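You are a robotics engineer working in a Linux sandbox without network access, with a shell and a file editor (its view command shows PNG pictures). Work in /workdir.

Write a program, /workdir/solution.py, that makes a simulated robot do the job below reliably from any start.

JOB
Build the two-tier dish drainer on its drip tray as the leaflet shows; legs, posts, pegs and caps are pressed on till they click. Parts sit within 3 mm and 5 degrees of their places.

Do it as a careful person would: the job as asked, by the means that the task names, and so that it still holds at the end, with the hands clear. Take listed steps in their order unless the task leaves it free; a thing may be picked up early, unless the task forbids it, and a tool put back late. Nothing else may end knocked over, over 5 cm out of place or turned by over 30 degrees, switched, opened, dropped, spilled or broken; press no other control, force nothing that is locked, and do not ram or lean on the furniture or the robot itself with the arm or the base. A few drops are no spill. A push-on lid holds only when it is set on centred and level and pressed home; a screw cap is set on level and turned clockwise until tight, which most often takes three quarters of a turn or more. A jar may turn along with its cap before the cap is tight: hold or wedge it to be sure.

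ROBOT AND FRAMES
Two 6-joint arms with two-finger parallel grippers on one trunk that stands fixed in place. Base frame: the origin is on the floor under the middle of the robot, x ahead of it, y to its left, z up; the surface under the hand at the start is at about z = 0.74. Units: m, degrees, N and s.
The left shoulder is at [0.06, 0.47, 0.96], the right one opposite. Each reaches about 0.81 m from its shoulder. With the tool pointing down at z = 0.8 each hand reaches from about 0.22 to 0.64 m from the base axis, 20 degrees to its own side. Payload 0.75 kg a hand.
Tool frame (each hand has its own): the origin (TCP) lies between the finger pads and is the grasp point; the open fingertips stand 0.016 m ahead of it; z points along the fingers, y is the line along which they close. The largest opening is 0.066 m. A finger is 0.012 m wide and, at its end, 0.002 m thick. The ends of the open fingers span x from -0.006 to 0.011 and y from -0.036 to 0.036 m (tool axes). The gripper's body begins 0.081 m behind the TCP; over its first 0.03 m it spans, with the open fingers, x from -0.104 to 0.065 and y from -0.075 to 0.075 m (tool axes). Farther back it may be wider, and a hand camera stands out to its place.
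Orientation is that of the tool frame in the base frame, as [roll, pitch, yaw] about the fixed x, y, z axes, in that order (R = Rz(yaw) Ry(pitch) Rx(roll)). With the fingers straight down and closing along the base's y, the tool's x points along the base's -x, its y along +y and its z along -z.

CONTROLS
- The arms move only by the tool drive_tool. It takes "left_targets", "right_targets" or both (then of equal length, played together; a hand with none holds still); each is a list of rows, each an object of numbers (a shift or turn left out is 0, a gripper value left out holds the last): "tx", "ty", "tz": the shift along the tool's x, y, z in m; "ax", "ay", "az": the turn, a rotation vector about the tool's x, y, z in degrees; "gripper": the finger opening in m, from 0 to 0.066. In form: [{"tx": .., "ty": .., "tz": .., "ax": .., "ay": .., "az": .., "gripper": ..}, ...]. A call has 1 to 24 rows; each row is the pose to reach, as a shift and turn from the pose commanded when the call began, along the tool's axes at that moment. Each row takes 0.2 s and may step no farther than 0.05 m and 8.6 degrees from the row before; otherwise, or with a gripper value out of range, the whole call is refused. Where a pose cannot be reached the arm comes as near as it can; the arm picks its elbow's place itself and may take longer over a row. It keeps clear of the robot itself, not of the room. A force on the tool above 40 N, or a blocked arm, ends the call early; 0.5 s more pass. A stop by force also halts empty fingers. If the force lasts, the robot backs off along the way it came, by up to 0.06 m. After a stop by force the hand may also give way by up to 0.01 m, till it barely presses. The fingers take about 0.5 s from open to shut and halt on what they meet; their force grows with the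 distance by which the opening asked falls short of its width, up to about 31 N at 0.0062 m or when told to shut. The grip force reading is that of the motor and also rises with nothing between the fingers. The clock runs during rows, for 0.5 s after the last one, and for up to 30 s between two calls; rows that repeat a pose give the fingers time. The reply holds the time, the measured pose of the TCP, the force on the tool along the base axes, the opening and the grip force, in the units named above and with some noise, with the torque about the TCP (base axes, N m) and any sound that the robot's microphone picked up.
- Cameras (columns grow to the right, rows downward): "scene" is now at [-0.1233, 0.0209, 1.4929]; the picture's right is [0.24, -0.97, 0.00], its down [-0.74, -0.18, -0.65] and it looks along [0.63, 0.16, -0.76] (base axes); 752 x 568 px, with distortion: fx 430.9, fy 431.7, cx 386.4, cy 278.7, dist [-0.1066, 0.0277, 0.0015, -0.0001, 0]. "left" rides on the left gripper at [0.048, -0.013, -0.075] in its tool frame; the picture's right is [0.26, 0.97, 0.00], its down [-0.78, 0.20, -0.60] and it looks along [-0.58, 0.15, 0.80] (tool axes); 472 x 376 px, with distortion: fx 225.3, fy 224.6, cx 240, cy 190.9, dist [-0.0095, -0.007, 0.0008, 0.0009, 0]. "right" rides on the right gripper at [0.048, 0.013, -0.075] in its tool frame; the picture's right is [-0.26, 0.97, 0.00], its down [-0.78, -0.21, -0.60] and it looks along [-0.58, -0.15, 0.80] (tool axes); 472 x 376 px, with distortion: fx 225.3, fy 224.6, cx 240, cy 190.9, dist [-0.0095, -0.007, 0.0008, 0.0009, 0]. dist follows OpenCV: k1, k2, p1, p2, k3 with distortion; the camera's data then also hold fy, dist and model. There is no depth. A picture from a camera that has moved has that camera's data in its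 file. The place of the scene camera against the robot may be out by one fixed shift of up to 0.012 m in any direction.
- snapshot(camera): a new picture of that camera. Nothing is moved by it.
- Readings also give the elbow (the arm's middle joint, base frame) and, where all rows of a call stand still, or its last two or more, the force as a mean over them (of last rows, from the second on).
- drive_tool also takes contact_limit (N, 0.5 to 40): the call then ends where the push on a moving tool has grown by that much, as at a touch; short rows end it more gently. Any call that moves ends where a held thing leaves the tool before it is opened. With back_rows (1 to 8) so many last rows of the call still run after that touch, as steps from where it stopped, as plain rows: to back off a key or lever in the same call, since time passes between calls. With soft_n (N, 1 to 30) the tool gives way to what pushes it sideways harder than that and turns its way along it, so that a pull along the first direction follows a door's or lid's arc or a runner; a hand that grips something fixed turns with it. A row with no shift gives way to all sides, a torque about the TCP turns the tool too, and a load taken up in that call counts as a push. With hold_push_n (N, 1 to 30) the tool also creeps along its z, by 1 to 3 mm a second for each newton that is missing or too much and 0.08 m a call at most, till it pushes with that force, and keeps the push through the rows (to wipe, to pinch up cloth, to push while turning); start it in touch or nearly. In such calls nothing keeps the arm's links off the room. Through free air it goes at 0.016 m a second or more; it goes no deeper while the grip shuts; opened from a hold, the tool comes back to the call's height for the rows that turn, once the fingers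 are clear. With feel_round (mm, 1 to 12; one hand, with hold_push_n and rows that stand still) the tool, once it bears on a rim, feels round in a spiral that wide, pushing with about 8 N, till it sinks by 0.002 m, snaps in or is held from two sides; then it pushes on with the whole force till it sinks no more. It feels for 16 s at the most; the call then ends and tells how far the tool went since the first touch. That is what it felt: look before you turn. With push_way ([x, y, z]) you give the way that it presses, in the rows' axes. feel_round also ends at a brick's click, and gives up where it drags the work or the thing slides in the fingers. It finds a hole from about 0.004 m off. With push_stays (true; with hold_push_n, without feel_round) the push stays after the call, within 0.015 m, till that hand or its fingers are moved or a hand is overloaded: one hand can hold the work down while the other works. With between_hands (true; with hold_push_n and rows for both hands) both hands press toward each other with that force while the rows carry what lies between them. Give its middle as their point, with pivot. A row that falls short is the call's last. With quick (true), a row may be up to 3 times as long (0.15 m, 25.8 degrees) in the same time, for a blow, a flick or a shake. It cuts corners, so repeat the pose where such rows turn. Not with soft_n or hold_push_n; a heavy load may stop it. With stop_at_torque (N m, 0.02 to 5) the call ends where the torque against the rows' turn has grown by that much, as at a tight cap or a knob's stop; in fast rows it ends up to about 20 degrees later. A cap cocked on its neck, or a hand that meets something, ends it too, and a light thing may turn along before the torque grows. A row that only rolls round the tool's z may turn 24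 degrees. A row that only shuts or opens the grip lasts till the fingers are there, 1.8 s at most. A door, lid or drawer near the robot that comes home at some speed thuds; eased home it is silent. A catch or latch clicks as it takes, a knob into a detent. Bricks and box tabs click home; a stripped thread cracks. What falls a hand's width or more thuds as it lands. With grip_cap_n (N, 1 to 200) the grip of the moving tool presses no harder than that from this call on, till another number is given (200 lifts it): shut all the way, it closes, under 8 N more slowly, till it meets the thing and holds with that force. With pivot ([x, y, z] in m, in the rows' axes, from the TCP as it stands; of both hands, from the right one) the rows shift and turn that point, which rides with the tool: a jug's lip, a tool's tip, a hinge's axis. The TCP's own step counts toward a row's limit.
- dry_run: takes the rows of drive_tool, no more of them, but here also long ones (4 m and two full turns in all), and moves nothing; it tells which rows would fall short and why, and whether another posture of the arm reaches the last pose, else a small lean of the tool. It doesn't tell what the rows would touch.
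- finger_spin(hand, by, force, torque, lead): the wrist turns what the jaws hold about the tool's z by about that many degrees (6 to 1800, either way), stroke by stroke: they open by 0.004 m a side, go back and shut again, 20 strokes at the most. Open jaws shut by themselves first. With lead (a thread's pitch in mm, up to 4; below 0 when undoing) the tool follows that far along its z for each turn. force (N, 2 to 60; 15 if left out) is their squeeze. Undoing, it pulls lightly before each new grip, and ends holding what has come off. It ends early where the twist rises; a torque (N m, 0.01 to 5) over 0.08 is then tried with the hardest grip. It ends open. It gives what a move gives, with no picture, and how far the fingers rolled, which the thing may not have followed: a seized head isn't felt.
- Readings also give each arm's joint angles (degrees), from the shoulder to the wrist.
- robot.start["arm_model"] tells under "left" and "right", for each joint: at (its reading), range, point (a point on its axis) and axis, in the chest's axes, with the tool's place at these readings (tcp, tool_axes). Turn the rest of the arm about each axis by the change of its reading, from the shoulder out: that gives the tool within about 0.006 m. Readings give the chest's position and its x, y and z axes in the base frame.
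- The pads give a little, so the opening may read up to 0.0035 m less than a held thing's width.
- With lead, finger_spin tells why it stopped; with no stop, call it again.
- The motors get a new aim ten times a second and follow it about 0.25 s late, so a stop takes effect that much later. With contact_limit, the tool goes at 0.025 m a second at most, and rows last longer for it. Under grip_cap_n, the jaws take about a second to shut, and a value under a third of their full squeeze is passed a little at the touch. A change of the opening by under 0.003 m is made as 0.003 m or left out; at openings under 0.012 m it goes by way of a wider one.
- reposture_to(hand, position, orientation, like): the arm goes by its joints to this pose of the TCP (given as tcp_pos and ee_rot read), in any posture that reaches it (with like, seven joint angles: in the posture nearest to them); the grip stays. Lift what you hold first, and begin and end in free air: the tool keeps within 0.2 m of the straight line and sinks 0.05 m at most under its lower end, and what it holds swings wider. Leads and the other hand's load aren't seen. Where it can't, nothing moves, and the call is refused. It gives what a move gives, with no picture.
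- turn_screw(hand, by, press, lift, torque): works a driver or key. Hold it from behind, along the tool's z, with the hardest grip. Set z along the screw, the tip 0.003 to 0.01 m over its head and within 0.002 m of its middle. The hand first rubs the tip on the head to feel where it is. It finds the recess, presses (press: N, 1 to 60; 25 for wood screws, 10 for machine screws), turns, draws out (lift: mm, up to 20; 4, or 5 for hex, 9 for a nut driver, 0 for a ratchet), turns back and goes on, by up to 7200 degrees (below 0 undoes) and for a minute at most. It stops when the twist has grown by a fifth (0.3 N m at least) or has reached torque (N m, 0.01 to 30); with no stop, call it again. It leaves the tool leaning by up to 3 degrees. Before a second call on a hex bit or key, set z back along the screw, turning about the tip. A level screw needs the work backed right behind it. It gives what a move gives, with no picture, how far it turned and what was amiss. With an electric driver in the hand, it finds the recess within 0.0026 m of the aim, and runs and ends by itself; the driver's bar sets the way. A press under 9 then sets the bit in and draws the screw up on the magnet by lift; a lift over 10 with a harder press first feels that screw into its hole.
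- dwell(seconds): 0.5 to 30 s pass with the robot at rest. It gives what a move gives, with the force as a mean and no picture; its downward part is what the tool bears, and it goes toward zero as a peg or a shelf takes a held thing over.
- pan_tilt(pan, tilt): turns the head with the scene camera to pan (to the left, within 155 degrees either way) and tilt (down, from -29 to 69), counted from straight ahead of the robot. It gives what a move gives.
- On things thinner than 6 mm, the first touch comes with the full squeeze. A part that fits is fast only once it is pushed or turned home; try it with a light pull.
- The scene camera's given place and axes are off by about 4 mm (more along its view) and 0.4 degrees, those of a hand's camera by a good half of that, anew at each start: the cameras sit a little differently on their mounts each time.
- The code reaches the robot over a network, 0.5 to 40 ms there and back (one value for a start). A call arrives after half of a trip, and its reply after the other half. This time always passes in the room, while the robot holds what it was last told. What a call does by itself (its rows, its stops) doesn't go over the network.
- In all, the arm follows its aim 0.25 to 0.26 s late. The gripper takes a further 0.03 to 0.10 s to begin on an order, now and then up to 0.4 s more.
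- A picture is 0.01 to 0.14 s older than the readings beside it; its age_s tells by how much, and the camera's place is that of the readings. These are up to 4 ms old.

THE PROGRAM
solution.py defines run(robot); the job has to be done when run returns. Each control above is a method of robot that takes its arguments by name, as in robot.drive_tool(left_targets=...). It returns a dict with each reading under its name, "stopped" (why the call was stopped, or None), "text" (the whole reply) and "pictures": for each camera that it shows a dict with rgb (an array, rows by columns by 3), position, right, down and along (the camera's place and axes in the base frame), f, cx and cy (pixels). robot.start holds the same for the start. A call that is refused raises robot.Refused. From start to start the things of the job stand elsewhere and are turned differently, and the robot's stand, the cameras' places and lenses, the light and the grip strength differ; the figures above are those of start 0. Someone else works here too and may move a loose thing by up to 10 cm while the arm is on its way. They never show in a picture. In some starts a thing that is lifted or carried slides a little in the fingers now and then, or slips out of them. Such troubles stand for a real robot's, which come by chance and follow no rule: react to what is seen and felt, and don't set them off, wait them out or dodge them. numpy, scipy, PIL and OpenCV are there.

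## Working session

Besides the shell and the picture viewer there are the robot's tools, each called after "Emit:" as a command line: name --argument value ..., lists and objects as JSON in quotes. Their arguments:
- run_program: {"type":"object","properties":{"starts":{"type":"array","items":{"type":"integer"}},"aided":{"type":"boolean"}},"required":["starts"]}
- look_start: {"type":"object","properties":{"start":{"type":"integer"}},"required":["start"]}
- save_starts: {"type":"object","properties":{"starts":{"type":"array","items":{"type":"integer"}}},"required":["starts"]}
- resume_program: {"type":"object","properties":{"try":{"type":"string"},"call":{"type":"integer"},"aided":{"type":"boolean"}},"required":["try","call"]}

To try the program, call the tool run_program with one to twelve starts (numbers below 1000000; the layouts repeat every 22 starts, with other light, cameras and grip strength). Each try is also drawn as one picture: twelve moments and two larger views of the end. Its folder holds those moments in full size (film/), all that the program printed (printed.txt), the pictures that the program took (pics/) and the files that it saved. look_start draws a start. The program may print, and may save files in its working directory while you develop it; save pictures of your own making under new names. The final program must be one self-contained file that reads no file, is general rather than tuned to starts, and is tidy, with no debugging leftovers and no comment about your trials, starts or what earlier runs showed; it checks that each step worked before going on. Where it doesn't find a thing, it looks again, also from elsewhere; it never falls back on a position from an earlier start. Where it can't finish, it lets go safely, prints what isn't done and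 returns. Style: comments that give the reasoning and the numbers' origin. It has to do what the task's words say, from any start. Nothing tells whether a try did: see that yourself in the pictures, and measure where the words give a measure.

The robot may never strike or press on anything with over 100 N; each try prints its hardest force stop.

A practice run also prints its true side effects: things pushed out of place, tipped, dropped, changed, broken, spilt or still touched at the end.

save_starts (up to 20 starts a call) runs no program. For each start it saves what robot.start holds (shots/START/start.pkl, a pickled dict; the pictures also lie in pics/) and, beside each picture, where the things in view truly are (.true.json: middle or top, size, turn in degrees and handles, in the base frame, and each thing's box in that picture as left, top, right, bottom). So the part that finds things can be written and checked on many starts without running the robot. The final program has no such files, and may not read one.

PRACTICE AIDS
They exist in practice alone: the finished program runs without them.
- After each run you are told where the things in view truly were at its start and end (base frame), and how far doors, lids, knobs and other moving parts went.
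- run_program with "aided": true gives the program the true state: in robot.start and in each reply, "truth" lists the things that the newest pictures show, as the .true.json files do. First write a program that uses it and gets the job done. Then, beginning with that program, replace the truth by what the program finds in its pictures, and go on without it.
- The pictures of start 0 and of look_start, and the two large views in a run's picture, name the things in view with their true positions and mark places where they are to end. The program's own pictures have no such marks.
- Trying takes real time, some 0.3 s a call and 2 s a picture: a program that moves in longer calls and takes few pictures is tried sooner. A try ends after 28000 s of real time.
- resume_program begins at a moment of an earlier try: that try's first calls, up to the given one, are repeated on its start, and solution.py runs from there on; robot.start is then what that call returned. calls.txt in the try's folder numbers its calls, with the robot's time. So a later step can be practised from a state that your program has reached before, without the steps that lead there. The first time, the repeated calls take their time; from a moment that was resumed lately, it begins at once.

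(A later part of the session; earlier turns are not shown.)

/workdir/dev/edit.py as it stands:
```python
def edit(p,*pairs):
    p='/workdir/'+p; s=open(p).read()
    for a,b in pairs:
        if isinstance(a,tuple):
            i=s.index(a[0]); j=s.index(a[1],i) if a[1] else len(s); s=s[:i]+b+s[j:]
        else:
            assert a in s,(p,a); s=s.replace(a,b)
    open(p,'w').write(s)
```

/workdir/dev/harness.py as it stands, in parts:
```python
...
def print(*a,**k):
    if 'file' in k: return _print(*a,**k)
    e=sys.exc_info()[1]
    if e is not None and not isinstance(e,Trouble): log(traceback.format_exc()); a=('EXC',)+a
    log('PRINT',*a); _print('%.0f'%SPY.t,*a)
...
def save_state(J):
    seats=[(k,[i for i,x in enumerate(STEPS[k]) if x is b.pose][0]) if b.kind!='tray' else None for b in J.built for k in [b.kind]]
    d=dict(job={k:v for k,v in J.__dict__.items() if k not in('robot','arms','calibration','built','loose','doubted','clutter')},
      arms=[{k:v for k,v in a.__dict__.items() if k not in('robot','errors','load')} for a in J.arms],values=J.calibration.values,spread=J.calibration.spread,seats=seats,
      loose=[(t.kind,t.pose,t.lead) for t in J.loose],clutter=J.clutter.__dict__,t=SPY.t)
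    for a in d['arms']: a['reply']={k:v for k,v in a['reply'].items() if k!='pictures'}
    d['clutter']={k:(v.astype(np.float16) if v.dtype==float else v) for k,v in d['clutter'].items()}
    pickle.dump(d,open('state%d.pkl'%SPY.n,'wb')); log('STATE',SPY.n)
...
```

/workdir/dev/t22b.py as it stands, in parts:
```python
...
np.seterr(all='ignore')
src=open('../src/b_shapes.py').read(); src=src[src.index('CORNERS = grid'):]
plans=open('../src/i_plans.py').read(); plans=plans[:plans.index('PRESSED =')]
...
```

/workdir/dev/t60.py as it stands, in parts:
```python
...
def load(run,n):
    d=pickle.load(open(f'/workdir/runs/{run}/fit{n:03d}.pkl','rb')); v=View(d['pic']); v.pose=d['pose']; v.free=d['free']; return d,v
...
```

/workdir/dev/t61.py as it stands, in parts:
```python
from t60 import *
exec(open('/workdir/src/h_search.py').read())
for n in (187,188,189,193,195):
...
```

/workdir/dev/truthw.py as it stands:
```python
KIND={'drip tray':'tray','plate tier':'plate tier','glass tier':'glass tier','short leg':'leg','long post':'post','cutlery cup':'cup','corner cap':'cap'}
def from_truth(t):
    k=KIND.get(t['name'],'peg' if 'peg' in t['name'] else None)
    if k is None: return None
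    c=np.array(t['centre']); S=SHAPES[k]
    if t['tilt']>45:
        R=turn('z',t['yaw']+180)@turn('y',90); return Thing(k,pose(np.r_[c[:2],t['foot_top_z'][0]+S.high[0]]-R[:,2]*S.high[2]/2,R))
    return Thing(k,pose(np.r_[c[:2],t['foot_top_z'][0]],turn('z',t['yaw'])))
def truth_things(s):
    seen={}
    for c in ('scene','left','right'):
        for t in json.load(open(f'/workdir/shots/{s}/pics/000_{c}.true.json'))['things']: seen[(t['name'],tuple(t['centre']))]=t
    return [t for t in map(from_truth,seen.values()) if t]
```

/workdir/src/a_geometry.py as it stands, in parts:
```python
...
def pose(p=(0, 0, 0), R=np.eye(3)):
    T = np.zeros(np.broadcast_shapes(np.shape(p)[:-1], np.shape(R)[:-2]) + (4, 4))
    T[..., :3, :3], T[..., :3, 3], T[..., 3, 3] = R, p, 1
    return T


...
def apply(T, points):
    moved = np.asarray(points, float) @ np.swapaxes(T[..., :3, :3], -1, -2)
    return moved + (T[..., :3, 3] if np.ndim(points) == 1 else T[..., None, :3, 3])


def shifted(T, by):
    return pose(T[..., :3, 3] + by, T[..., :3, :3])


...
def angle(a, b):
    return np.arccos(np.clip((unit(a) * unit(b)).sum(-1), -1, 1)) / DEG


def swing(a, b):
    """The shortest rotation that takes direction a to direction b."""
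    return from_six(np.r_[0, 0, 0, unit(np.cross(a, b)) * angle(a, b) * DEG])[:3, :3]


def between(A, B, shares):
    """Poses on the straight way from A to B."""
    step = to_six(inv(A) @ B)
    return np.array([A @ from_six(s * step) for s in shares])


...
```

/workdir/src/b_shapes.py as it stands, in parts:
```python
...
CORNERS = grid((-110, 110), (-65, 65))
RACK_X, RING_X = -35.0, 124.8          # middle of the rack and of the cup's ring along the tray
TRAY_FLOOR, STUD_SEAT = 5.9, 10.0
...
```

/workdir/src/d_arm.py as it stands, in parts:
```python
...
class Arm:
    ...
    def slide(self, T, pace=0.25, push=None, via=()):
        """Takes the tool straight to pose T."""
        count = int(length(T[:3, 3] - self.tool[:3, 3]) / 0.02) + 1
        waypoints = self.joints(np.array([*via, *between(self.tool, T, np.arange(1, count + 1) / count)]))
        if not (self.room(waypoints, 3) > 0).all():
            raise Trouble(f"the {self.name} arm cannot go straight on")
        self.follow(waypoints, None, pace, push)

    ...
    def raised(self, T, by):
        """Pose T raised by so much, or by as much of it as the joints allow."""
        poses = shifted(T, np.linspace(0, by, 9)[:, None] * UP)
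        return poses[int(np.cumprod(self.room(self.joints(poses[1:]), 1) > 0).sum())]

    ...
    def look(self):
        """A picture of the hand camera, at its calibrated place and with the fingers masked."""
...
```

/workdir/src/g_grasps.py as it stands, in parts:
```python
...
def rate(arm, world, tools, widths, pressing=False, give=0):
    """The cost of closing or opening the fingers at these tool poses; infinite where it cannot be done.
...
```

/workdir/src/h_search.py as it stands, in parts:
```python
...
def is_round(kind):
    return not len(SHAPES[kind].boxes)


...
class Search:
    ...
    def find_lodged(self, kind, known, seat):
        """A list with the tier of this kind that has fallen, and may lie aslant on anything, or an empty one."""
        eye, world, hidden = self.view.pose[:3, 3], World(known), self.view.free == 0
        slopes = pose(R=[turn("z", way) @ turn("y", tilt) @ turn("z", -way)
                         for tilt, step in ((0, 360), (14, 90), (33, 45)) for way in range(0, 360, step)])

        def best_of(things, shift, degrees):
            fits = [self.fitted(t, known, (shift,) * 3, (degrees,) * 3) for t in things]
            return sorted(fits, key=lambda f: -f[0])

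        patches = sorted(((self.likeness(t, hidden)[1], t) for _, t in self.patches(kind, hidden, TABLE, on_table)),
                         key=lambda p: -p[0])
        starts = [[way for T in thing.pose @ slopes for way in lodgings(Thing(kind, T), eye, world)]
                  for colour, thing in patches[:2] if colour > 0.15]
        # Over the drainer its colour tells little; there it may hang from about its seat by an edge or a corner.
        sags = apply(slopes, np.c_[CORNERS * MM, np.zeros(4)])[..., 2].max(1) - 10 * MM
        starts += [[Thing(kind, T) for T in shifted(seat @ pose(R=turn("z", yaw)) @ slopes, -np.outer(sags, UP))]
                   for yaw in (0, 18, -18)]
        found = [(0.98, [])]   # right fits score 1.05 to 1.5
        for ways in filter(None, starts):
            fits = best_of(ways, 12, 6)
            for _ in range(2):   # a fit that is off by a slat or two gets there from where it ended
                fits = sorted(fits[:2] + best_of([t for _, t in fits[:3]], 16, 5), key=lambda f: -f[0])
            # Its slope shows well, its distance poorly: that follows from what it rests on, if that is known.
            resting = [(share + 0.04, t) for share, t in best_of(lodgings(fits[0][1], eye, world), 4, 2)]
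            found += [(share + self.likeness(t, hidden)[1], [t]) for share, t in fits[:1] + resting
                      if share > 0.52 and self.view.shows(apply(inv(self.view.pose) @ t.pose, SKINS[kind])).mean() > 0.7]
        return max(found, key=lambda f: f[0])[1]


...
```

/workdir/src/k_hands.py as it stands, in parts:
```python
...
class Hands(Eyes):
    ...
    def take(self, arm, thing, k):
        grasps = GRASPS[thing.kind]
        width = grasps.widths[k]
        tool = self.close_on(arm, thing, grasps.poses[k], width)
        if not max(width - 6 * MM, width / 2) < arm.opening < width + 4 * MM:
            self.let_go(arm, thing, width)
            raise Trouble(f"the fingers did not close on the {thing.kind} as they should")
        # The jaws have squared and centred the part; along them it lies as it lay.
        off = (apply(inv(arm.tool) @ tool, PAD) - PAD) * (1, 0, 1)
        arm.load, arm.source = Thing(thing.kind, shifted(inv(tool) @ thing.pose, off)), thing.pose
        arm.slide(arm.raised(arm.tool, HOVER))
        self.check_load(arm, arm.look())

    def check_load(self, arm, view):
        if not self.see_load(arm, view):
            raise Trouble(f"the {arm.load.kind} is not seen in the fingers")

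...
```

```bash
cd /workdir/dev; cat > e.py <<'EOF'
from edit import edit
edit('src/b_shapes.py',('''RACK_X, RING_X =''','''SLEEVES = np.c_[CORNERS * MM, np.zeros(4)]   # the mouths of a tier's sleeves (m)
RACK_X, RING_X ='''))
edit('src/h_search.py',('np.c_[CORNERS * MM, np.zeros(4)]','SLEEVES'))
edit('src/k_hands.py',('np.c_[CORNERS * MM, np.zeros(4)]','SLEEVES'),
('''        arm.slide(arm.raised(arm.tool, HOVER))
        self.check_load(arm, arm.look())
''','''        if not is_round(thing.kind):
            self.level_load(arm)
        arm.slide(arm.raised(arm.tool, HOVER))
        self.check_load(arm, arm.look())

    def level_load(self, arm):
        """Levels a fallen tier about its highest corner.

        Lifted at about 12 degrees, it would jam on a spigot between its slats and take the tray along.
        One that is much steeper hangs between the posts, and has to come out as it is.
        """
        T = arm.tool @ arm.load.pose
        top = max(apply(T, SLEEVES), key=lambda point: point[2])
        tools = between(arm.tool, pose(top, swing(T[:3, 2], UP)) @ shifted(arm.tool, -top), (0.25, 0.5, 0.75, 1))
        tools = tools[np.cumprod(np.isfinite(rate(arm, self.world, tools, arm.opening, give=1))) > 0]
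        if 5 < angle(T[:3, 2], UP) < 22 and len(tools):
            arm.slide(tools[-1], pace=0.1)
'''))
EOF
python e.py; grep STATE ../runs/034_start407/log.txt | tail -12 | tr '\n' ' '; echo '{"drop":{},"stop":5}' > conf.json; echo /workdir/runs/034_start407/state451.pkl > resume.txt; ls ../runs/034_start407/state4*; grep -n "^45[0-2]" ../runs/034_start407/calls.txt | cut -c1-100
```

```text
386  696.7 STATE 386 399  722.5 STATE 399 416  758.7 STATE 416 434  799.2 STATE 434 451  841.4 STATE 451 471  888.9 STATE 471 505  959.1 STATE 505 511  981.4 STATE 511 517 1002.6 STATE 517 523 1023.8 STATE 523 529 1046.3 STATE 529 535 1068.1 STATE 535 ../runs/034_start407/state416.pkl
../runs/034_start407/state434.pkl
../runs/034_start407/state451.pkl
../runs/034_start407/state47.pkl
../runs/034_start407/state471.pkl
450:450 841.4 s drive_tool
451:451 841.4 s snapshot
452:452 851.4 s snapshot
```

Emit:
resume_program --try "034_start407" --call 451 --aided true

```text
start 407: the program ran to its end; ended at 855 s after 29 calls; force stops 0; side effects: none; picture: runs/035_start407/film.png
truly, at the start (base frame, m): drip tray middle [0.492, -0.12, 0.751], turned -89.0 degrees; cutlery cup middle [0.695, -0.474, 0.783], turned -45.0 degrees; plate tier middle [0.432, 0.188, 0.761], turned -90.0 degrees; glass tier middle [0.386, -0.527, 0.761], turned -103.0 degrees; short leg middle [0.634, -0.151, 0.75], turned 47.0 degrees; long post middle [0.58, 0.289, 0.801], turned -94.0 degrees; corner cap middle [0.359, -0.35, 0.751], turned -125.0 degrees; short leg middle [0.647, 0.059, 0.75], turned 38.0 degrees; long post middle [0.576, 0.231, 0.801], turned -94.0 degrees; corner cap middle [0.359, -0.143, 0.751], turned -93.0 degrees; short leg middle [0.315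, 0.14, 0.75], turned 17.0 degrees; long post middle [0.572, 0.173, 0.801], turned -94.0 degrees; corner cap middle [0.357, -0.092, 0.751], turned 17.0 degrees; short leg middle [0.279, 0.031, 0.75], turned 6.0 degrees; long post middle [0.568, 0.115, 0.801], turned -94.0 degrees; corner cap middle [0.288, -0.318, 0.751], turned -30.0 degrees
truly, at the end (base frame, m): drip tray middle [0.546, -0.214, 0.76], turned -73.0 degrees; cutlery cup middle [0.695, -0.474, 0.783], turned -45.0 degrees; plate tier middle [0.461, -0.007, 0.787], turned -76.0 degrees; glass tier middle [0.386, -0.527, 0.761], turned -103.0 degrees; short leg middle [0.63, -0.265, 0.784], turned -172.0 degrees; long post middle [0.58, 0.289, 0.801], turned -94.0 degrees; corner cap middle [0.359, -0.35, 0.751], turned -125.0 degrees; short leg middle [0.565, -0.055, 0.772], turned 135.0 degrees; long post middle [0.576, 0.231, 0.801], turned -94.0 degrees; corner cap middle [0.359, -0.143, 0.751], turned -93.0 degrees; short leg middle [0.44, -0.094, 0.771], turned -159.0 degrees; long post middle [0.572, 0.173, 0.801], turned -94.0 degrees; corner cap middle [0.357, -0.092, 0.751], turned 17.0 degrees; short leg middle [0.505, -0.304, 0.784], turned 171.0 degrees; long post middle [0.28, 0.152, 0.751], turned -30.0 degrees; corner cap middle [0.288, -0.318, 0.751], turned -30.0 degrees
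0 EXC Looking the work over: Can't get local object 'run.<locals>.<lambda>'
0 EXC Looking the work over: Can't get local object 'run.<locals>.<lambda>'
0 EXC Looking the work over: Can't get local object 'run.<locals>.<lambda>'
0 EXC Looking the work over: Can't get local object 'run.<locals>.<lambda>'
0 EXC Looking the work over: Can't get local object 'run.<locals>.<lambda>'
0 EXC Looking the work over: Can't get local object 'run.<locals>.<lambda>'
0 EXC Looking the work over: Can't get local object 'run.<locals>.<lambda>'
0 EXC Looking the work over: Can't get local object 'run.<locals>.<lambda>'
0 EXC Looking the work over: Can't get local object 'run.<locals>.<lambda>'
0 EXC Looking the work over: Can't get local object 'run.<locals>.<lambda>'
0 EXC Looking the work over: Can't get local object 'run.<locals>.<lambda>'
0 EXC Looking the work over: Can't get local object 'run.<locals>.<lambda>'
0 EXC Looking the work over: Can't get local object 'run.<locals>.<lambda>'
0 EXC Looking the work over: Can't get local object 'run.<locals>.<lambda>'
0 EXC Looking the work over: Can't get local object 'run.<locals>.<lambda>'
0 EXC Looking the work over: Can't get local object 'run.<locals>.<lambda>'
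0 EXC Looking the work over: Can't get local object 'run.<locals>.<lambda>'
0 EXC Looking the work over: Can't get local object 'run.<locals>.<lambda>'
0 EXC Looking the work over: Can't get local object 'run.<locals>.<lambda>'
0 EXC Looking the work over: Can't get local object 'run.<locals>.<lambda>'
0 EXC Looking the work over: Can't get local object 'run.<locals>.<lambda>'
0 EXC Looking the work over: Can't get local object 'run.<locals>.<lambda>'
0 EXC Looking the work over: Can't get local object 'run.<locals>.<lambda>'
0 EXC Looking the work over: Can't get local object 'run.<locals>.<lambda>'
0 EXC Looking the work over: Can't get local object 'run.<locals>.<lambda>'
0 EXC Looking the work over: Can't get local object 'run.<locals>.<lambda>'
0 EXC Looking the work over: Can't get local object 'run.<locals>.<lambda>'
0 EXC Looking the work over: Can't get local object 'run.<locals>.<lambda>'
0 EXC Looking the work over: Can't get local object 'run.<locals>.<lambda>'
0 EXC Looking the work over: Can't get local object 'run.<locals>.<lambda>'
0 built 4 of 18, cpu 15
```

```bash
cd /workdir/dev; sed -i "s/if k not in('robot','arms','calibration'/if k not in('recover','robot','arms','calibration'/" harness.py; grep -c "'recover','robot'" harness.py; echo /workdir/runs/034_start407/state434.pkl > resume.txt; cat conf.json; grep -n "^43[3-5] " ../runs/034_start407/calls.txt | cut -c1-60
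```

```text
1
{"drop":{},"stop":5}
433:433 799.2 s drive_tool
434:434 799.2 s snapshot
435:435 809.3 s snapshot
```

Emit:
resume_program --try "034_start407" --call 434 --aided true

```text
start 407: the program ran to its end; ended at 872 s after 44 calls; force stops 0; side effects: none; picture: runs/036_start407/film.png
truly, at the start (base frame, m): drip tray middle [0.492, -0.12, 0.751], turned -89.0 degrees; cutlery cup middle [0.695, -0.474, 0.783], turned -45.0 degrees; plate tier middle [0.432, 0.188, 0.761], turned -90.0 degrees; glass tier middle [0.386, -0.527, 0.761], turned -103.0 degrees; short leg middle [0.634, -0.151, 0.75], turned 47.0 degrees; long post middle [0.58, 0.289, 0.801], turned -94.0 degrees; corner cap middle [0.359, -0.35, 0.751], turned -125.0 degrees; short leg middle [0.647, 0.059, 0.75], turned 38.0 degrees; long post middle [0.576, 0.231, 0.801], turned -94.0 degrees; corner cap middle [0.359, -0.143, 0.751], turned -93.0 degrees; short leg middle [0.315, 0.14, 0.75], turned 17.0 degrees; long post middle [0.572, 0.173, 0.801], turned -94.0 degrees; corner cap middle [0.357, -0.092, 0.751], turned 17.0 degrees; short leg middle [0.279, 0.031, 0.75], turned 6.0 degrees; long post middle [0.568, 0.115, 0.801], turned -94.0 degrees; corner cap middle [0.288, -0.318, 0.751], turned -30.0 degrees
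truly, at the end (base frame, m): drip tray middle [0.48, -0.137, 0.751], turned -83.0 degrees; cutlery cup middle [0.695, -0.474, 0.783], turned -45.0 degrees; plate tier middle [0.475, -0.102, 0.801], turned -83.0 degrees; glass tier middle [0.386, -0.527, 0.761], turned -103.0 degrees; short leg middle [0.554, -0.203, 0.771], turned 178.0 degrees; long post middle [0.58, 0.289, 0.801], turned -94.0 degrees; corner cap middle [0.359, -0.35, 0.751], turned -125.0 degrees; short leg middle [0.526, 0.015, 0.771], turned 126.0 degrees; long post middle [0.576, 0.231, 0.801], turned -94.0 degrees; corner cap middle [0.359, -0.143, 0.751], turned -93.0 degrees; short leg middle [0.397, -0.001, 0.771], turned -169.0 degrees; long post middle [0.572, 0.173, 0.801], turned -94.0 degrees; corner cap middle [0.357, -0.092, 0.751], turned 17.0 degrees; short leg middle [0.425, -0.219, 0.771], turned 161.0 degrees; long post middle [0.28, 0.152, 0.751], turned -30.0 degrees; corner cap middle [0.288, -0.318, 0.751], turned -30.0 degrees
872 built 5 of 18, cpu 5
```

```bash
cd /workdir; cat > src/0_header.py <<'EOF'
"""Builds the two-tier dish drainer on its drip tray, in the leaflet's order.

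The order is: four legs, plate tier, cutlery cup, four posts, glass tier, three pegs, four caps.

A spigot catches its socket only from about 1.7 mm off, while the arms' readings are wrong by
millimetres and degrees. So everything is measured in pictures, by fitting the edges of the parts'
known shapes, and the tray serves as the target on which arms and cameras are calibrated.

For each part the program plans an arm and a grasp that reach both the part and its seat (by way of
a place on the table if none does), looks at the part from close by, takes it, measures how it is
held, lines it up with the drainer as the same picture shows it, presses it on till it clicks, and
looks at how it sits. Whenever a check fails, the hands are emptied and the table is looked over anew.

Units: metres, degrees and newtons, unless a comment says otherwise.
"""
EOF
cat > dev/build.py <<'EOF'
import glob
parts=[open(f).read().strip('\n') for f in sorted(glob.glob('/workdir/src/*.py'))]
open('/workdir/solution.py','w').write(parts[0]+'\n'+'\n\n\n'.join(parts[1:])+'\n')
EOF
echo '{"drop":{}}' > dev/conf.json; echo "exec(open('/workdir/dev/harness.py').read())" > dev/solution_dev.py
python dev/build.py; wc solution.py; awk 'length>120' solution.py | wc -l; python -c "
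import time; t=time.time()
import importlib.util as u; s=u.spec_from_file_location('s','solution.py'); m=u.module_from_spec(s); s.loader.exec_module(m); print('import %.1fs'%(time.time()-t), m.run)"; grep -n "open(\|pickle\|truth\|print(" solution.py
```

```text
  2326  16495 122830 solution.py
14
import 1.7s <function run at 0x7f4a55fd6340>
2317:            print(f"Looking the work over: {trouble}")
2324:        print("Not done: " + ", ".join(f"{count} x {kind}" for kind, count in job.undone().items()))
2326:        print("The drainer is built: every part was seen on its seat, and all that are pressed on clicked.")
```

Emit:
run_program --starts '[500,501,502,503,504,505]'

```text
start 500: the program ran to its end; ended at 1362 s after 789 calls; force stops 0; side effects: none; picture: runs/037_start500/film.png
truly, at the start (base frame, m): drip tray middle [0.537, -0.12, 0.751], turned -91.0 degrees; cutlery cup middle [0.77, -0.508, 0.783], turned -134.0 degrees; plate tier middle [0.506, 0.243, 0.761], turned -94.0 degrees; glass tier middle [0.441, -0.47, 0.761], turned 132.0 degrees; short leg middle [0.341, 0.211, 0.75], turned -97.0 degrees; long post middle [0.726, 0.325, 0.801], turned -94.0 degrees; corner cap middle [0.376, 0.156, 0.751], turned 43.0 degrees; short leg middle [0.327, -0.123, 0.75], turned 107.0 degrees; long post middle [0.722, 0.267, 0.801], turned -94.0 degrees; corner cap middle [0.661, -0.085, 0.751], turned -35.0 degrees; short leg middle [0.37, 0.047, 0.75], turned -6.0 degrees; long post middle [0.717, 0.209, 0.801], turned -94.0 degrees; corner cap middle [0.309, 0.083, 0.751], turned -177.0 degrees; short leg middle [0.406, -0.117, 0.75], turned -35.0 degrees; long post middle [0.713, 0.151, 0.801], turned -94.0 degrees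; corner cap middle [0.338, -0.244, 0.751], turned 73.0 degrees
truly, at the end (base frame, m): drip tray middle [0.534, -0.12, 0.751], turned -91.0 degrees; cutlery cup middle [0.531, -0.245, 0.789], turned -43.0 degrees; plate tier middle [0.534, -0.085, 0.801], turned -91.0 degrees; glass tier middle [0.533, -0.085, 0.926], turned -91.0 degrees; short leg middle [0.603, 0.023, 0.771], turned 131.0 degrees; long post middle [0.472, 0.026, 0.864], turned -151.0 degrees; corner cap middle [0.601, 0.023, 0.946], turned 106.0 degrees; short leg middle [0.467, -0.193, 0.771], turned 170.0 degrees; long post middle [0.596, -0.197, 0.864], turned 169.0 degrees; corner cap middle [0.466, -0.194, 0.946], turned -99.0 degrees; short leg middle [0.473, 0.027, 0.771], turned 169.0 degrees; long post middle [0.602, 0.023, 0.864], turned -120.0 degrees; corner cap middle [0.471, 0.026, 0.946], turned -50.0 degrees; short leg middle [0.597, -0.197, 0.771], turned -110.0 degrees; long post middle [0.466, -0.193, 0.864], turned -129.0 degrees; corner cap middle [0.596, -0.197, 0.946], turned 117.0 degrees
Looking the work over: the post slipped out of the left hand
Looking the work over: the cap does not go home
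The drainer is built: every part was seen on its seat, and all that are pressed on clicked.

start 501: the program ran to its end; ended at 1145 s after 636 calls; force stops 0; side effects: none; picture: runs/037_start501/film.png
truly, at the start (base frame, m): drip tray middle [0.493, 0.08, 0.751], turned -90.0 degrees; cutlery cup middle [0.633, -0.072, 0.783], turned 1.0 degrees; plate tier middle [0.37, 0.378, 0.761], turned 179.0 degrees; glass tier middle [0.433, -0.342, 0.761], turned 93.0 degrees; short leg middle [0.357, 0.152, 0.75], turned 126.0 degrees; long post middle [0.594, 0.479, 0.801], turned -72.0 degrees; corner cap middle [0.581, -0.151, 0.751], turned -66.0 degrees; short leg middle [0.361, -0.135, 0.75], turned 13.0 degrees; long post middle [0.611, 0.424, 0.801], turned -72.0 degrees; corner cap middle [0.291, -0.208, 0.751], turned 17.0 degrees; short leg middle [0.375, 0.057, 0.75], turned 88.0 degrees; long post middle [0.629, 0.369, 0.801], turned -72.0 degrees; corner cap middle [0.649, 0.133, 0.751], turned -154.0 degrees; short leg middle [0.34, 0.214, 0.75], turned -31.0 degrees; long post middle [0.647, 0.314, 0.801], turned -72.0 degrees; corner cap middle [0.314, -0.002, 0.751], turned -78.0 degrees
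truly, at the end (base frame, m): drip tray middle [0.491, 0.078, 0.751], turned -90.0 degrees; cutlery cup middle [0.49, -0.047, 0.789], turned 43.0 degrees; plate tier middle [0.491, 0.113, 0.801], turned 90.0 degrees; glass tier middle [0.49, 0.113, 0.926], turned -90.0 degrees; short leg middle [0.556, 0.223, 0.771], turned 102.0 degrees; long post middle [0.556, 0.223, 0.864], turned -81.0 degrees; corner cap middle [0.555, 0.003, 0.946], turned -83.0 degrees; long post middle [0.555, 0.003, 0.864], turned -72.0 degrees; corner cap middle [0.425, 0.003, 0.946], turned -40.0 degrees; short leg middle [0.425, 0.003, 0.771], turned -89.0 degrees; long post middle [0.426, 0.223, 0.864], turned -121.0 degrees; corner cap middle [0.555, 0.223, 0.946], turned -5.0 degrees; short leg middle [0.426, 0.223, 0.771], turned -128.0 degrees; long post middle [0.425, 0.003, 0.864], turned -109.0 degrees; corner cap middle [0.425, 0.223, 0.946], turned -38.0 degrees; drying peg middle [0.49, 0.112, 0.946], turned -149.0 degrees
Looking the work over: the left hand has no room
The drainer is built: every part was seen on its seat, and all that are pressed on clicked.

start 502: the program ran to its end; ended at 1388 s after 757 calls; force stops 0; side effects: none; picture: runs/037_start502/film.png
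truly, at the start (base frame, m): drip tray middle [0.5, -0.114, 0.751], turned -91.0 degrees; cutlery cup middle [0.656, -0.587, 0.783], turned 95.0 degrees; plate tier middle [0.425, 0.2, 0.761], turned -90.0 degrees; glass tier middle [0.394, -0.512, 0.761], turned 19.0 degrees; short leg middle [0.361, -0.119, 0.75], turned -104.0 degrees; long post middle [0.655, 0.179, 0.801], turned -87.0 degrees; corner cap middle [0.289, -0.361, 0.751], turned -80.0 degrees; short leg middle [0.363, 0.009, 0.75], turned -52.0 degrees; long post middle [0.658, 0.121, 0.801], turned -87.0 degrees; corner cap middle [0.284, -0.147, 0.751], turned 0.0 degrees; short leg middle [0.285, 0.019, 0.75], turned -155.0 degrees; long post middle [0.662, 0.063, 0.801], turned -87.0 degrees; corner cap middle [0.354, -0.286, 0.751], turned 9.0 degrees; short leg middle [0.284, -0.214, 0.75], turned 155.0 degrees; long post middle [0.665, 0.005, 0.801], turned -87.0 degrees; corner cap middle [0.317, -0.056, 0.751], turned -64.0 degrees
truly, at the end (base frame, m): drip tray middle [0.498, -0.113, 0.751], turned -91.0 degrees; cutlery cup middle [0.496, -0.237, 0.789], turned 164.0 degrees; plate tier middle [0.498, -0.077, 0.801], turned -91.0 degrees; glass tier middle [0.498, -0.077, 0.926], turned -91.0 degrees; short leg middle [0.432, -0.187, 0.771], turned 158.0 degrees; long post middle [0.435, 0.034, 0.864], turned -128.0 degrees; corner cap middle [0.431, -0.186, 0.946], turned -23.0 degrees; short leg middle [0.565, 0.031, 0.771], turned 113.0 degrees; long post middle [0.561, -0.188, 0.864], turned -5.0 degrees; corner cap middle [0.565, 0.032, 0.946], turned 48.0 degrees; short leg middle [0.435, 0.033, 0.771], turned 170.0 degrees; long post middle [0.565, 0.032, 0.864],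 turned -87.0 degrees; corner cap middle [0.561, -0.188, 0.946], turned 58.0 degrees; short leg middle [0.562, -0.189, 0.771], turned -123.0 degrees; long post middle [0.431, -0.186, 0.864], turned -24.0 degrees; corner cap middle [0.435, 0.034, 0.946], turned -46.0 degrees
Looking the work over: the post slipped out of the right hand
Looking the work over: the post slipped out of the right hand
Looking the work over: the left hand has no room
Looking the work over: the right hand has no room
The drainer is built: every part was seen on its seat, and all that are pressed on clicked.

start 503: the program ran to its end; ended at 1234 s after 708 calls; force stops 0; side effects: none; picture: runs/037_start503/film.png
truly, at the start (base frame, m): drip tray middle [0.473, -0.116, 0.751], turned -91.0 degrees; cutlery cup middle [0.745, -0.572, 0.783], turned 55.0 degrees; plate tier middle [0.44, 0.192, 0.761], turned -90.0 degrees; glass tier middle [0.396, -0.473, 0.761], turned 145.0 degrees; short leg middle [0.276, -0.004, 0.75], turned 57.0 degrees; long post middle [0.633, 0.262, 0.801], turned -84.0 degrees; corner cap middle [0.662, -0.258, 0.751], turned 174.0 degrees; short leg middle [0.33, -0.262, 0.75], turned 80.0 degrees; long post middle [0.639, 0.204, 0.801], turned -84.0 degrees; corner cap middle [0.323, -0.171, 0.751], turned -90.0 degrees; short leg middle [0.313, 0.137, 0.75], turned 44.0 degrees; long post middle [0.645, 0.146, 0.801], turned -84.0 degrees; corner cap middle [0.304, -0.1, 0.751], turned -18.0 degrees; short leg middle [0.331, 0.022, 0.75], turned 117.0 degrees; long post middle [0.651, 0.089, 0.801], turned -84.0 degrees; corner cap middle [0.612, -0.247, 0.751], turned -65.0 degrees
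truly, at the end (base frame, m): drip tray middle [0.469, -0.116, 0.751], turned -91.0 degrees; cutlery cup middle [0.467, -0.241, 0.789], turned 160.0 degrees; plate tier middle [0.469, -0.08, 0.801], turned -91.0 degrees; glass tier middle [0.469, -0.08, 0.926], turned 89.0 degrees; long post middle [0.532, -0.192, 0.864], turned -22.0 degrees; corner cap middle [0.402, -0.189, 0.946], turned -51.0 degrees; short leg middle [0.533, -0.192, 0.771], turned 158.0 degrees; long post middle [0.406, 0.031, 0.864], turned -130.0 degrees; corner cap middle [0.406, 0.031, 0.946], turned -2.0 degrees; short leg middle [0.406, 0.03, 0.771], turned 69.0 degrees; long post middle [0.402, -0.189, 0.864], turned -86.0 degrees; corner cap middle [0.536, 0.029, 0.946], turned -14.0 degrees; short leg middle [0.403, -0.19, 0.771], turned 162.0 degrees; long post middle [0.536, 0.028, 0.864], turned -86.0 degrees; corner cap middle [0.532, -0.191, 0.946], turned -75.0 degrees; drying peg middle [0.469, -0.08, 0.945], turned -123.0 degrees
Looking the work over: the right hand has no room
The drainer is built: every part was seen on its seat, and all that are pressed on clicked.

start 504: the program ran to its end; ended at 1215 s after 696 calls; force stops 0; side effects: none; picture: runs/037_start504/film.png
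truly, at the start (base frame, m): drip tray middle [0.49, 0.02, 0.751], turned -90.0 degrees; cutlery cup middle [0.653, -0.298, 0.783], turned -43.0 degrees; plate tier middle [0.439, 0.349, 0.761], turned -90.0 degrees; glass tier middle [0.455, -0.403, 0.761], turned -89.0 degrees; short leg middle [0.297, -0.124, 0.75], turned 34.0 degrees; long post middle [0.609, 0.44, 0.801], turned -93.0 degrees; corner cap middle [0.332, -0.309, 0.751], turned 125.0 degrees; short leg middle [0.301, -0.025, 0.75], turned 145.0 degrees; long post middle [0.606, 0.382, 0.801], turned -93.0 degrees; corner cap middle [0.617, 0.038, 0.751], turned -4.0 degrees; short leg middle [0.291, 0.201, 0.75], turned 94.0 degrees; long post middle [0.603, 0.325, 0.801], turned -93.0 degrees; corner cap middle [0.3, 0.029, 0.751], turned 137.0 degrees; short leg middle [0.377, -0.072, 0.75], turned 82.0 degrees; long post middle [0.6, 0.267, 0.801], turned -93.0 degrees; corner cap middle [0.368, 0.047, 0.751], turned 151.0 degrees
truly, at the end (base frame, m): drip tray middle [0.488, 0.019, 0.751], turned -89.0 degrees; cutlery cup middle [0.489, -0.106, 0.789], turned 2.0 degrees; plate tier middle [0.487, 0.054, 0.801], turned 91.0 degrees; glass tier middle [0.488, 0.054, 0.926], turned -89.0 degrees; short leg middle [0.421, 0.163, 0.771], turned -108.0 degrees; long post middle [0.551, 0.165, 0.864], turned -103.0 degrees; corner cap middle [0.425, -0.057, 0.946], turned -150.0 degrees; short leg middle [0.554, -0.055, 0.771], turned -82.0 degrees; long post middle [0.421, 0.163, 0.864], turned -144.0 degrees; corner cap middle [0.421, 0.163, 0.946], turned 56.0 degrees; short leg middle [0.551, 0.165, 0.771], turned -180.0 degrees; long post middle [0.424, -0.057, 0.864], turned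 -153.0 degrees; corner cap middle [0.551, 0.165, 0.946], turned -158.0 degrees; short leg middle [0.424, -0.057, 0.771], turned -73.0 degrees; long post middle [0.554, -0.055, 0.864], turned -158.0 degrees; corner cap middle [0.555, -0.055, 0.946], turned 152.0 degrees
Looking the work over: the right arm stopped: out of reach
The drainer is built: every part was seen on its seat, and all that are pressed on clicked.

start 505: the program ran to its end; ended at 1045 s after 599 calls; force stops 0; side effects: none; picture: runs/037_start505/film.png
truly, at the start (base frame, m): drip tray middle [0.49, -0.03, 0.751], turned -90.0 degrees; cutlery cup middle [0.633, -0.369, 0.783], turned -4.0 degrees; plate tier middle [0.455, 0.285, 0.761], turned -94.0 degrees; glass tier middle [0.411, -0.384, 0.761], turned -94.0 degrees; short leg middle [0.31, -0.085, 0.75], turned 128.0 degrees; long post middle [0.65, 0.313, 0.801], turned -96.0 degrees; corner cap middle [0.262, -0.262, 0.751], turned -101.0 degrees; short leg middle [0.314, 0.088, 0.75], turned 119.0 degrees; long post middle [0.644, 0.255, 0.801], turned -96.0 degrees; corner cap middle [0.337, -0.203, 0.751], turned -26.0 degrees; short leg middle [0.288, -0.147, 0.75], turned -124.0 degrees; long post middle [0.638, 0.197, 0.801], turned -96.0 degrees; corner cap middle [0.369, 0.059, 0.751], turned 22.0 degrees; short leg middle [0.353, -0.021, 0.75], turned -9.0 degrees; long post middle [0.631, 0.14, 0.801], turned -96.0 degrees; corner cap middle [0.272, 0.152, 0.751], turned 118.0 degrees
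truly, at the end (base frame, m): drip tray middle [0.487, -0.033, 0.751], turned -90.0 degrees; cutlery cup middle [0.489, -0.158, 0.789], turned 47.0 degrees; plate tier middle [0.488, 0.003, 0.801], turned 90.0 degrees; glass tier middle [0.488, 0.002, 0.926], turned 90.0 degrees; short leg middle [0.423, -0.108, 0.771], turned 172.0 degrees; long post middle [0.422, 0.112, 0.864], turned -105.0 degrees; corner cap middle [0.554, -0.107, 0.946], turned -170.0 degrees; short leg middle [0.421, 0.112, 0.771], turned -139.0 degrees; long post middle [0.423, -0.108, 0.864], turned -151.0 degrees; corner cap middle [0.424, -0.108, 0.946], turned 5.0 degrees; short leg middle [0.553, -0.107, 0.771], turned -178.0 degrees; long post middle [0.552, 0.113, 0.864], turned -111.0 degrees; corner cap middle [0.553, 0.113, 0.946], turned 22.0 degrees; short leg middle [0.551, 0.113, 0.771], turned -169.0 degrees; long post middle [0.553, -0.107, 0.864], turned -155.0 degrees; corner cap middle [0.423, 0.112, 0.946], turned 168.0 degrees
The drainer is built: every part was seen on its seat, and all that are pressed on clicked.
```

```bash
cd /workdir; cp solution.py dev/solution_v1.py; ls runs/037_start500 runs/037_start500/film | tr '\n' ' '; ls runs/037_start500/pics | tail -6 | tr '\n' ' '; python -c "
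from PIL import Image; import glob
f=sorted(glob.glob('runs/037_start500/film/*')); print([ (x.split('/')[-1],Image.open(x).size) for x in f[-3:] if x.endswith('png')])"
```

```text
runs/037_start500: calls.txt film film.png pics printed.txt solution.py  runs/037_start500/film: 00_0s.png 01_85s.png 02_136s.png 03_252s.png 04_427s.png 05_550s.png 06_675s.png 07_773s.png 08_919s.png 09_1147s.png 10_1251s.png 11_1362s.png 823_right.json 823_right.png 830_right.json 830_right.png 835_right.json 835_right.png [('09_1147s.png', (640, 400)), ('10_1251s.png', (640, 400)), ('11_1362s.png', (640, 400))]
```

```bash
cd /workdir; cat > dev/ends.py <<'EOF'
# ends.py PREFIX: the end of each try, cropped round the drainer, and the last hand picture
import sys,glob,cv2,numpy as np
rows=[]
for d in sorted(glob.glob('/workdir/runs/%s*'%sys.argv[1])):
    a=cv2.imread(sorted(glob.glob(d+'/film/*.png'))[-1])[60:250,170:470]
    a=cv2.resize(a,None,fx=1.5,fy=1.5,interpolation=cv2.INTER_CUBIC); cv2.putText(a,d.split('start')[-1],(4,20),0,.7,(0,0,255),2); rows.append(a)
while len(rows)%3: rows.append(rows[0]*0)
cv2.imwrite('/tmp/ends.png',np.vstack([np.hstack(rows[i:i+3]) for i in range(0,len(rows),3)]))
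EOF
python dev/ends.py 037
```

```text
(no output)
```

View /tmp/ends.png

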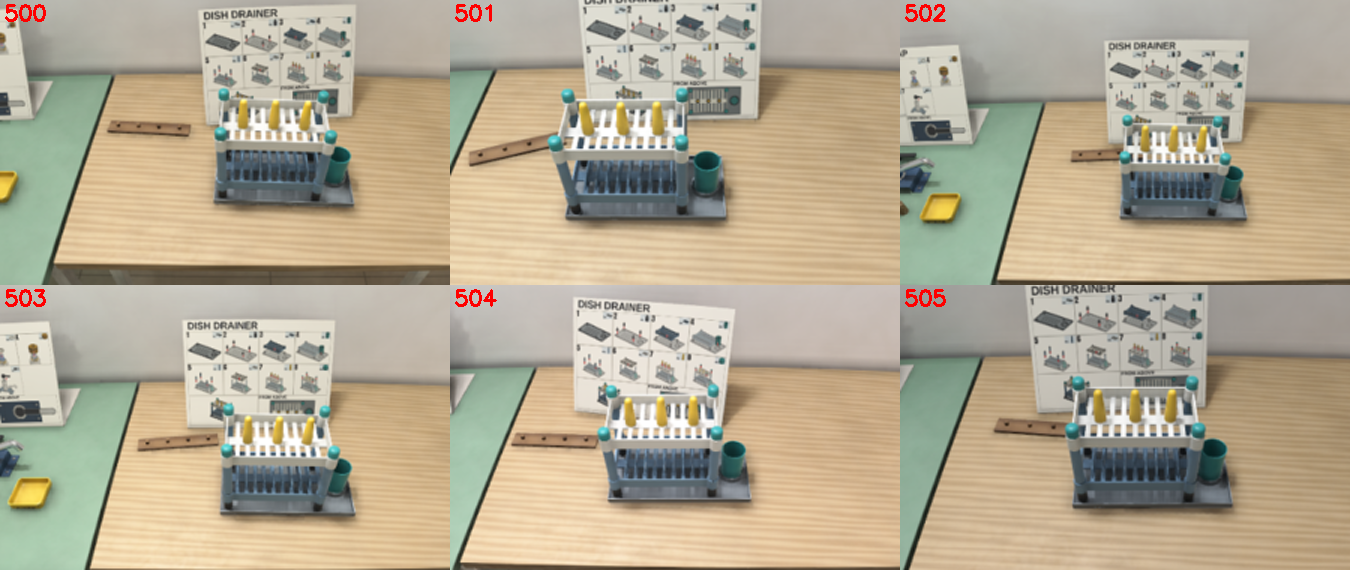

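```bash
cd /workdir; for f in runs/03[1-4]*/log.txt; do grep -B9 -E "PRINT.*(no room|out of reach)" $f | grep -v "   fit \|STATE\|LODGED\|stock" | tail -7 | cut -c1-170 | sed "s/^/$(echo $f | cut -c6-17) /"; done | head -60
```

```text
031_start210 --
031_start210 665 1151.6 ===== MOVE cap [ 349.3 -282.5  750.5] axis [-0. -0.  1.] right lean 24 at [0, 0, 10] to seat [-145.   -65.   195.7]
031_start210 667 1156.3  loose [ 348.4 -281.9  749.8] hd 9 lead 0.60 truth- [-1.4 -1.1  1.2] tilt 0
031_start210 670 1160.7  closed 22.8 off [ 0.4  0.6 -0.5 -0.2  0.2  0.2] q [  20.2   28.8  117.5   31.2   47.  -133.9]
031_start210 672 1162.6  load open 22.8 F 30 truth- [-2.4 -0.  -1.1] tilt 0
031_start210 675 1171.1  load open 22.8 F 30 truth- [-1.7 -0.2 -0.4] tilt 2
031_start210 675 1171.1 PRINT Looking the work over: the right hand has no room
031_start224 156  343.6  load open 19.7 F 33 truth- [-6.3 -0.5  1.3] tilt 1
031_start224 158  345.3  load open 19.7 F 33 truth- [-6.4 -0.6  0.9] tilt 1
031_start224 159  347.2    start q [-59.   43.1  97.8  65.4  61.3  46.1] at [-0.  -0.6 15.3] axis [ 0.1 -0.1] F [-1.8  1.3  1.2] open 19.7
031_start224 162  349.9    push 2 at [ 0.9 -3.   8.6] axis [-1.1  4.9] F [-2.1  2.2  6. ] open 19.7
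031_start224 163  351.8  NOT FED
031_start224 164  353.5 PRINT Looking the work over: the left hand has no room
031_start232 595 1078.0 PRINT Looking the work over: the left hand has no room
031_start232 --
031_start232 660 1186.4 ===== MOVE cap [ 346.4 -406.3  750.4] axis [-0.  0.  1.] right lean 24 at [0, 0, 10] to seat [-145.   -65.   195.7]
031_start232 662 1192.4  loose [ 346.3 -406.3  749.6] hd 158 lead 0.47 truth- [-0.3  1.3  1.4] tilt 0
031_start232 665 1197.1  closed 22.8 off [-0.5  0.1  0.9  0.1 -0.   0.2] q [ 26.9  24.7 127.8 -33.5  42.7 141.8]
031_start232 667 1198.8  load open 22.8 F 33 truth- [-0.1  0.2 -1.1] tilt 0
031_start232 667 1198.8 PRINT Looking the work over: the right hand has no room
031_start239 638 1101.6  SEAT peg [ 0.7 -0.7 -1.   0.4 -0.4 -0. ] truth- None
031_start239 639 1101.6 ===== MOVE cap [ 662.1 -258.6  750.5] axis [ 0. -0.  1.] right lean 38 at [0, 0, 10] to seat [-145.    65.   195.7]
031_start239 642 1114.2  loose [ 661.2 -258.3  750.1] hd 170 lead 0.00 truth- [0.8 0.3 0.9] tilt 0
031_start239 647 1122.6  closed 22.8 off [ 0.   0.2  0.8  0.1 -0.1  0.1] q [ 24.5  54.7  69.4 -38.8  25.9  57. ]
031_start239 649 1124.6  load open 22.8 F 22 truth- [1.6 0.5 0.1] tilt 0
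031_start239 649 1124.6 PRINT Looking the work over: the right hand has no room
032_start205 165  349.5  pressed True
032_start205 168  352.6  SEAT leg [ 0.3 -1.9 -0.7  0.5 -0.4  0. ] truth- [-2.   0.1 -0. ] tilt 0
032_start205 169  352.6 ===== MOVE leg [347.6  10.  750.3] axis [-0.2  1.  -0. ] left lean 58 at [0, 0, 19] to seat [-145.  -65.   10.]
032_start205 173  371.5  loose [347.1   8.7 750. ] hd -90 lead 0.25 truth- [-0.1  1.3  1. ] tilt 90
032_start205 173  371.5 PRINT Looking the work over: the left hand has no room
033_start401 428  768.0 ===== SEARCH 8
033_start401 437  787.2 ===== MOVE glass tier [490.8   0.4 925. ] axis [-0.  0.  1.] left lean 24 at [0, 0, 15] to seat [-35.   0. 165.]
033_start401 442  807.4  loose [503.4 -15.8 926.3] hd -132 lead 0.00 truth- [-1.4  2.8 -0.3] tilt 0
033_start401 442  807.4 PRINT Looking the work over: the left hand has no room
034_start407 214  436.7  loose [627.1  62.5 749. ] hd 164 lead 0.12 truth- [1.9 4.5 2. ] tilt 90
034_start407 219  445.5  closed 20.0 off [ 0.6  0.9  1.3 -0.1  0.1  0.1] q [-36.9  67.2  41.5  10.2  37.  -16.6]
034_start407 226  457.6 ===== MOVE leg [631.   65.7 750.4] axis [-0.8  0.6  0. ] left lean -52 at [0, 0, 19] to [351, 0, 750][-1.0, 0.0, 0.0] > right lean -45 at [0, 0, 19] to seat [-
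034_start407 229  468.5  loose [631.7  65.4 748.9] hd 139 lead 0.34 truth- [1.3 4.6 2.1] tilt 90
034_start407 229  468.5 PRINT Looking the work over: the left hand has no room
034_start409 597 1258.4 ===== SEARCH 4
034_start409 606 1269.3 ===== MOVE glass tier [ 442.5 -140.4  938.3] axis [-0.6 -0.3  0.7] left lean 40 at [0, 0, 15] to [370, 210, 740][0.0, 0.0, 1.0] > left lean -12 at [112, 0, 18]
034_start409 610 1284.4 PRINT Looking the work over: the glass tier is not where it was
034_start409 612 1286.7    [drive_tool] None | left hand out of reach, approached as far as the arm can: row 1 (row 1: the arm is stretched; short by 0.022 m and 2.0 degrees)
034_start409 612 1286.7 PRINT Looking the work over: the left arm stopped: out of reach
```

```bash
cd /workdir; cp dev/solution_dev.py solution.py; cat dev/conf.json
```

```text
{"drop":{}}
```

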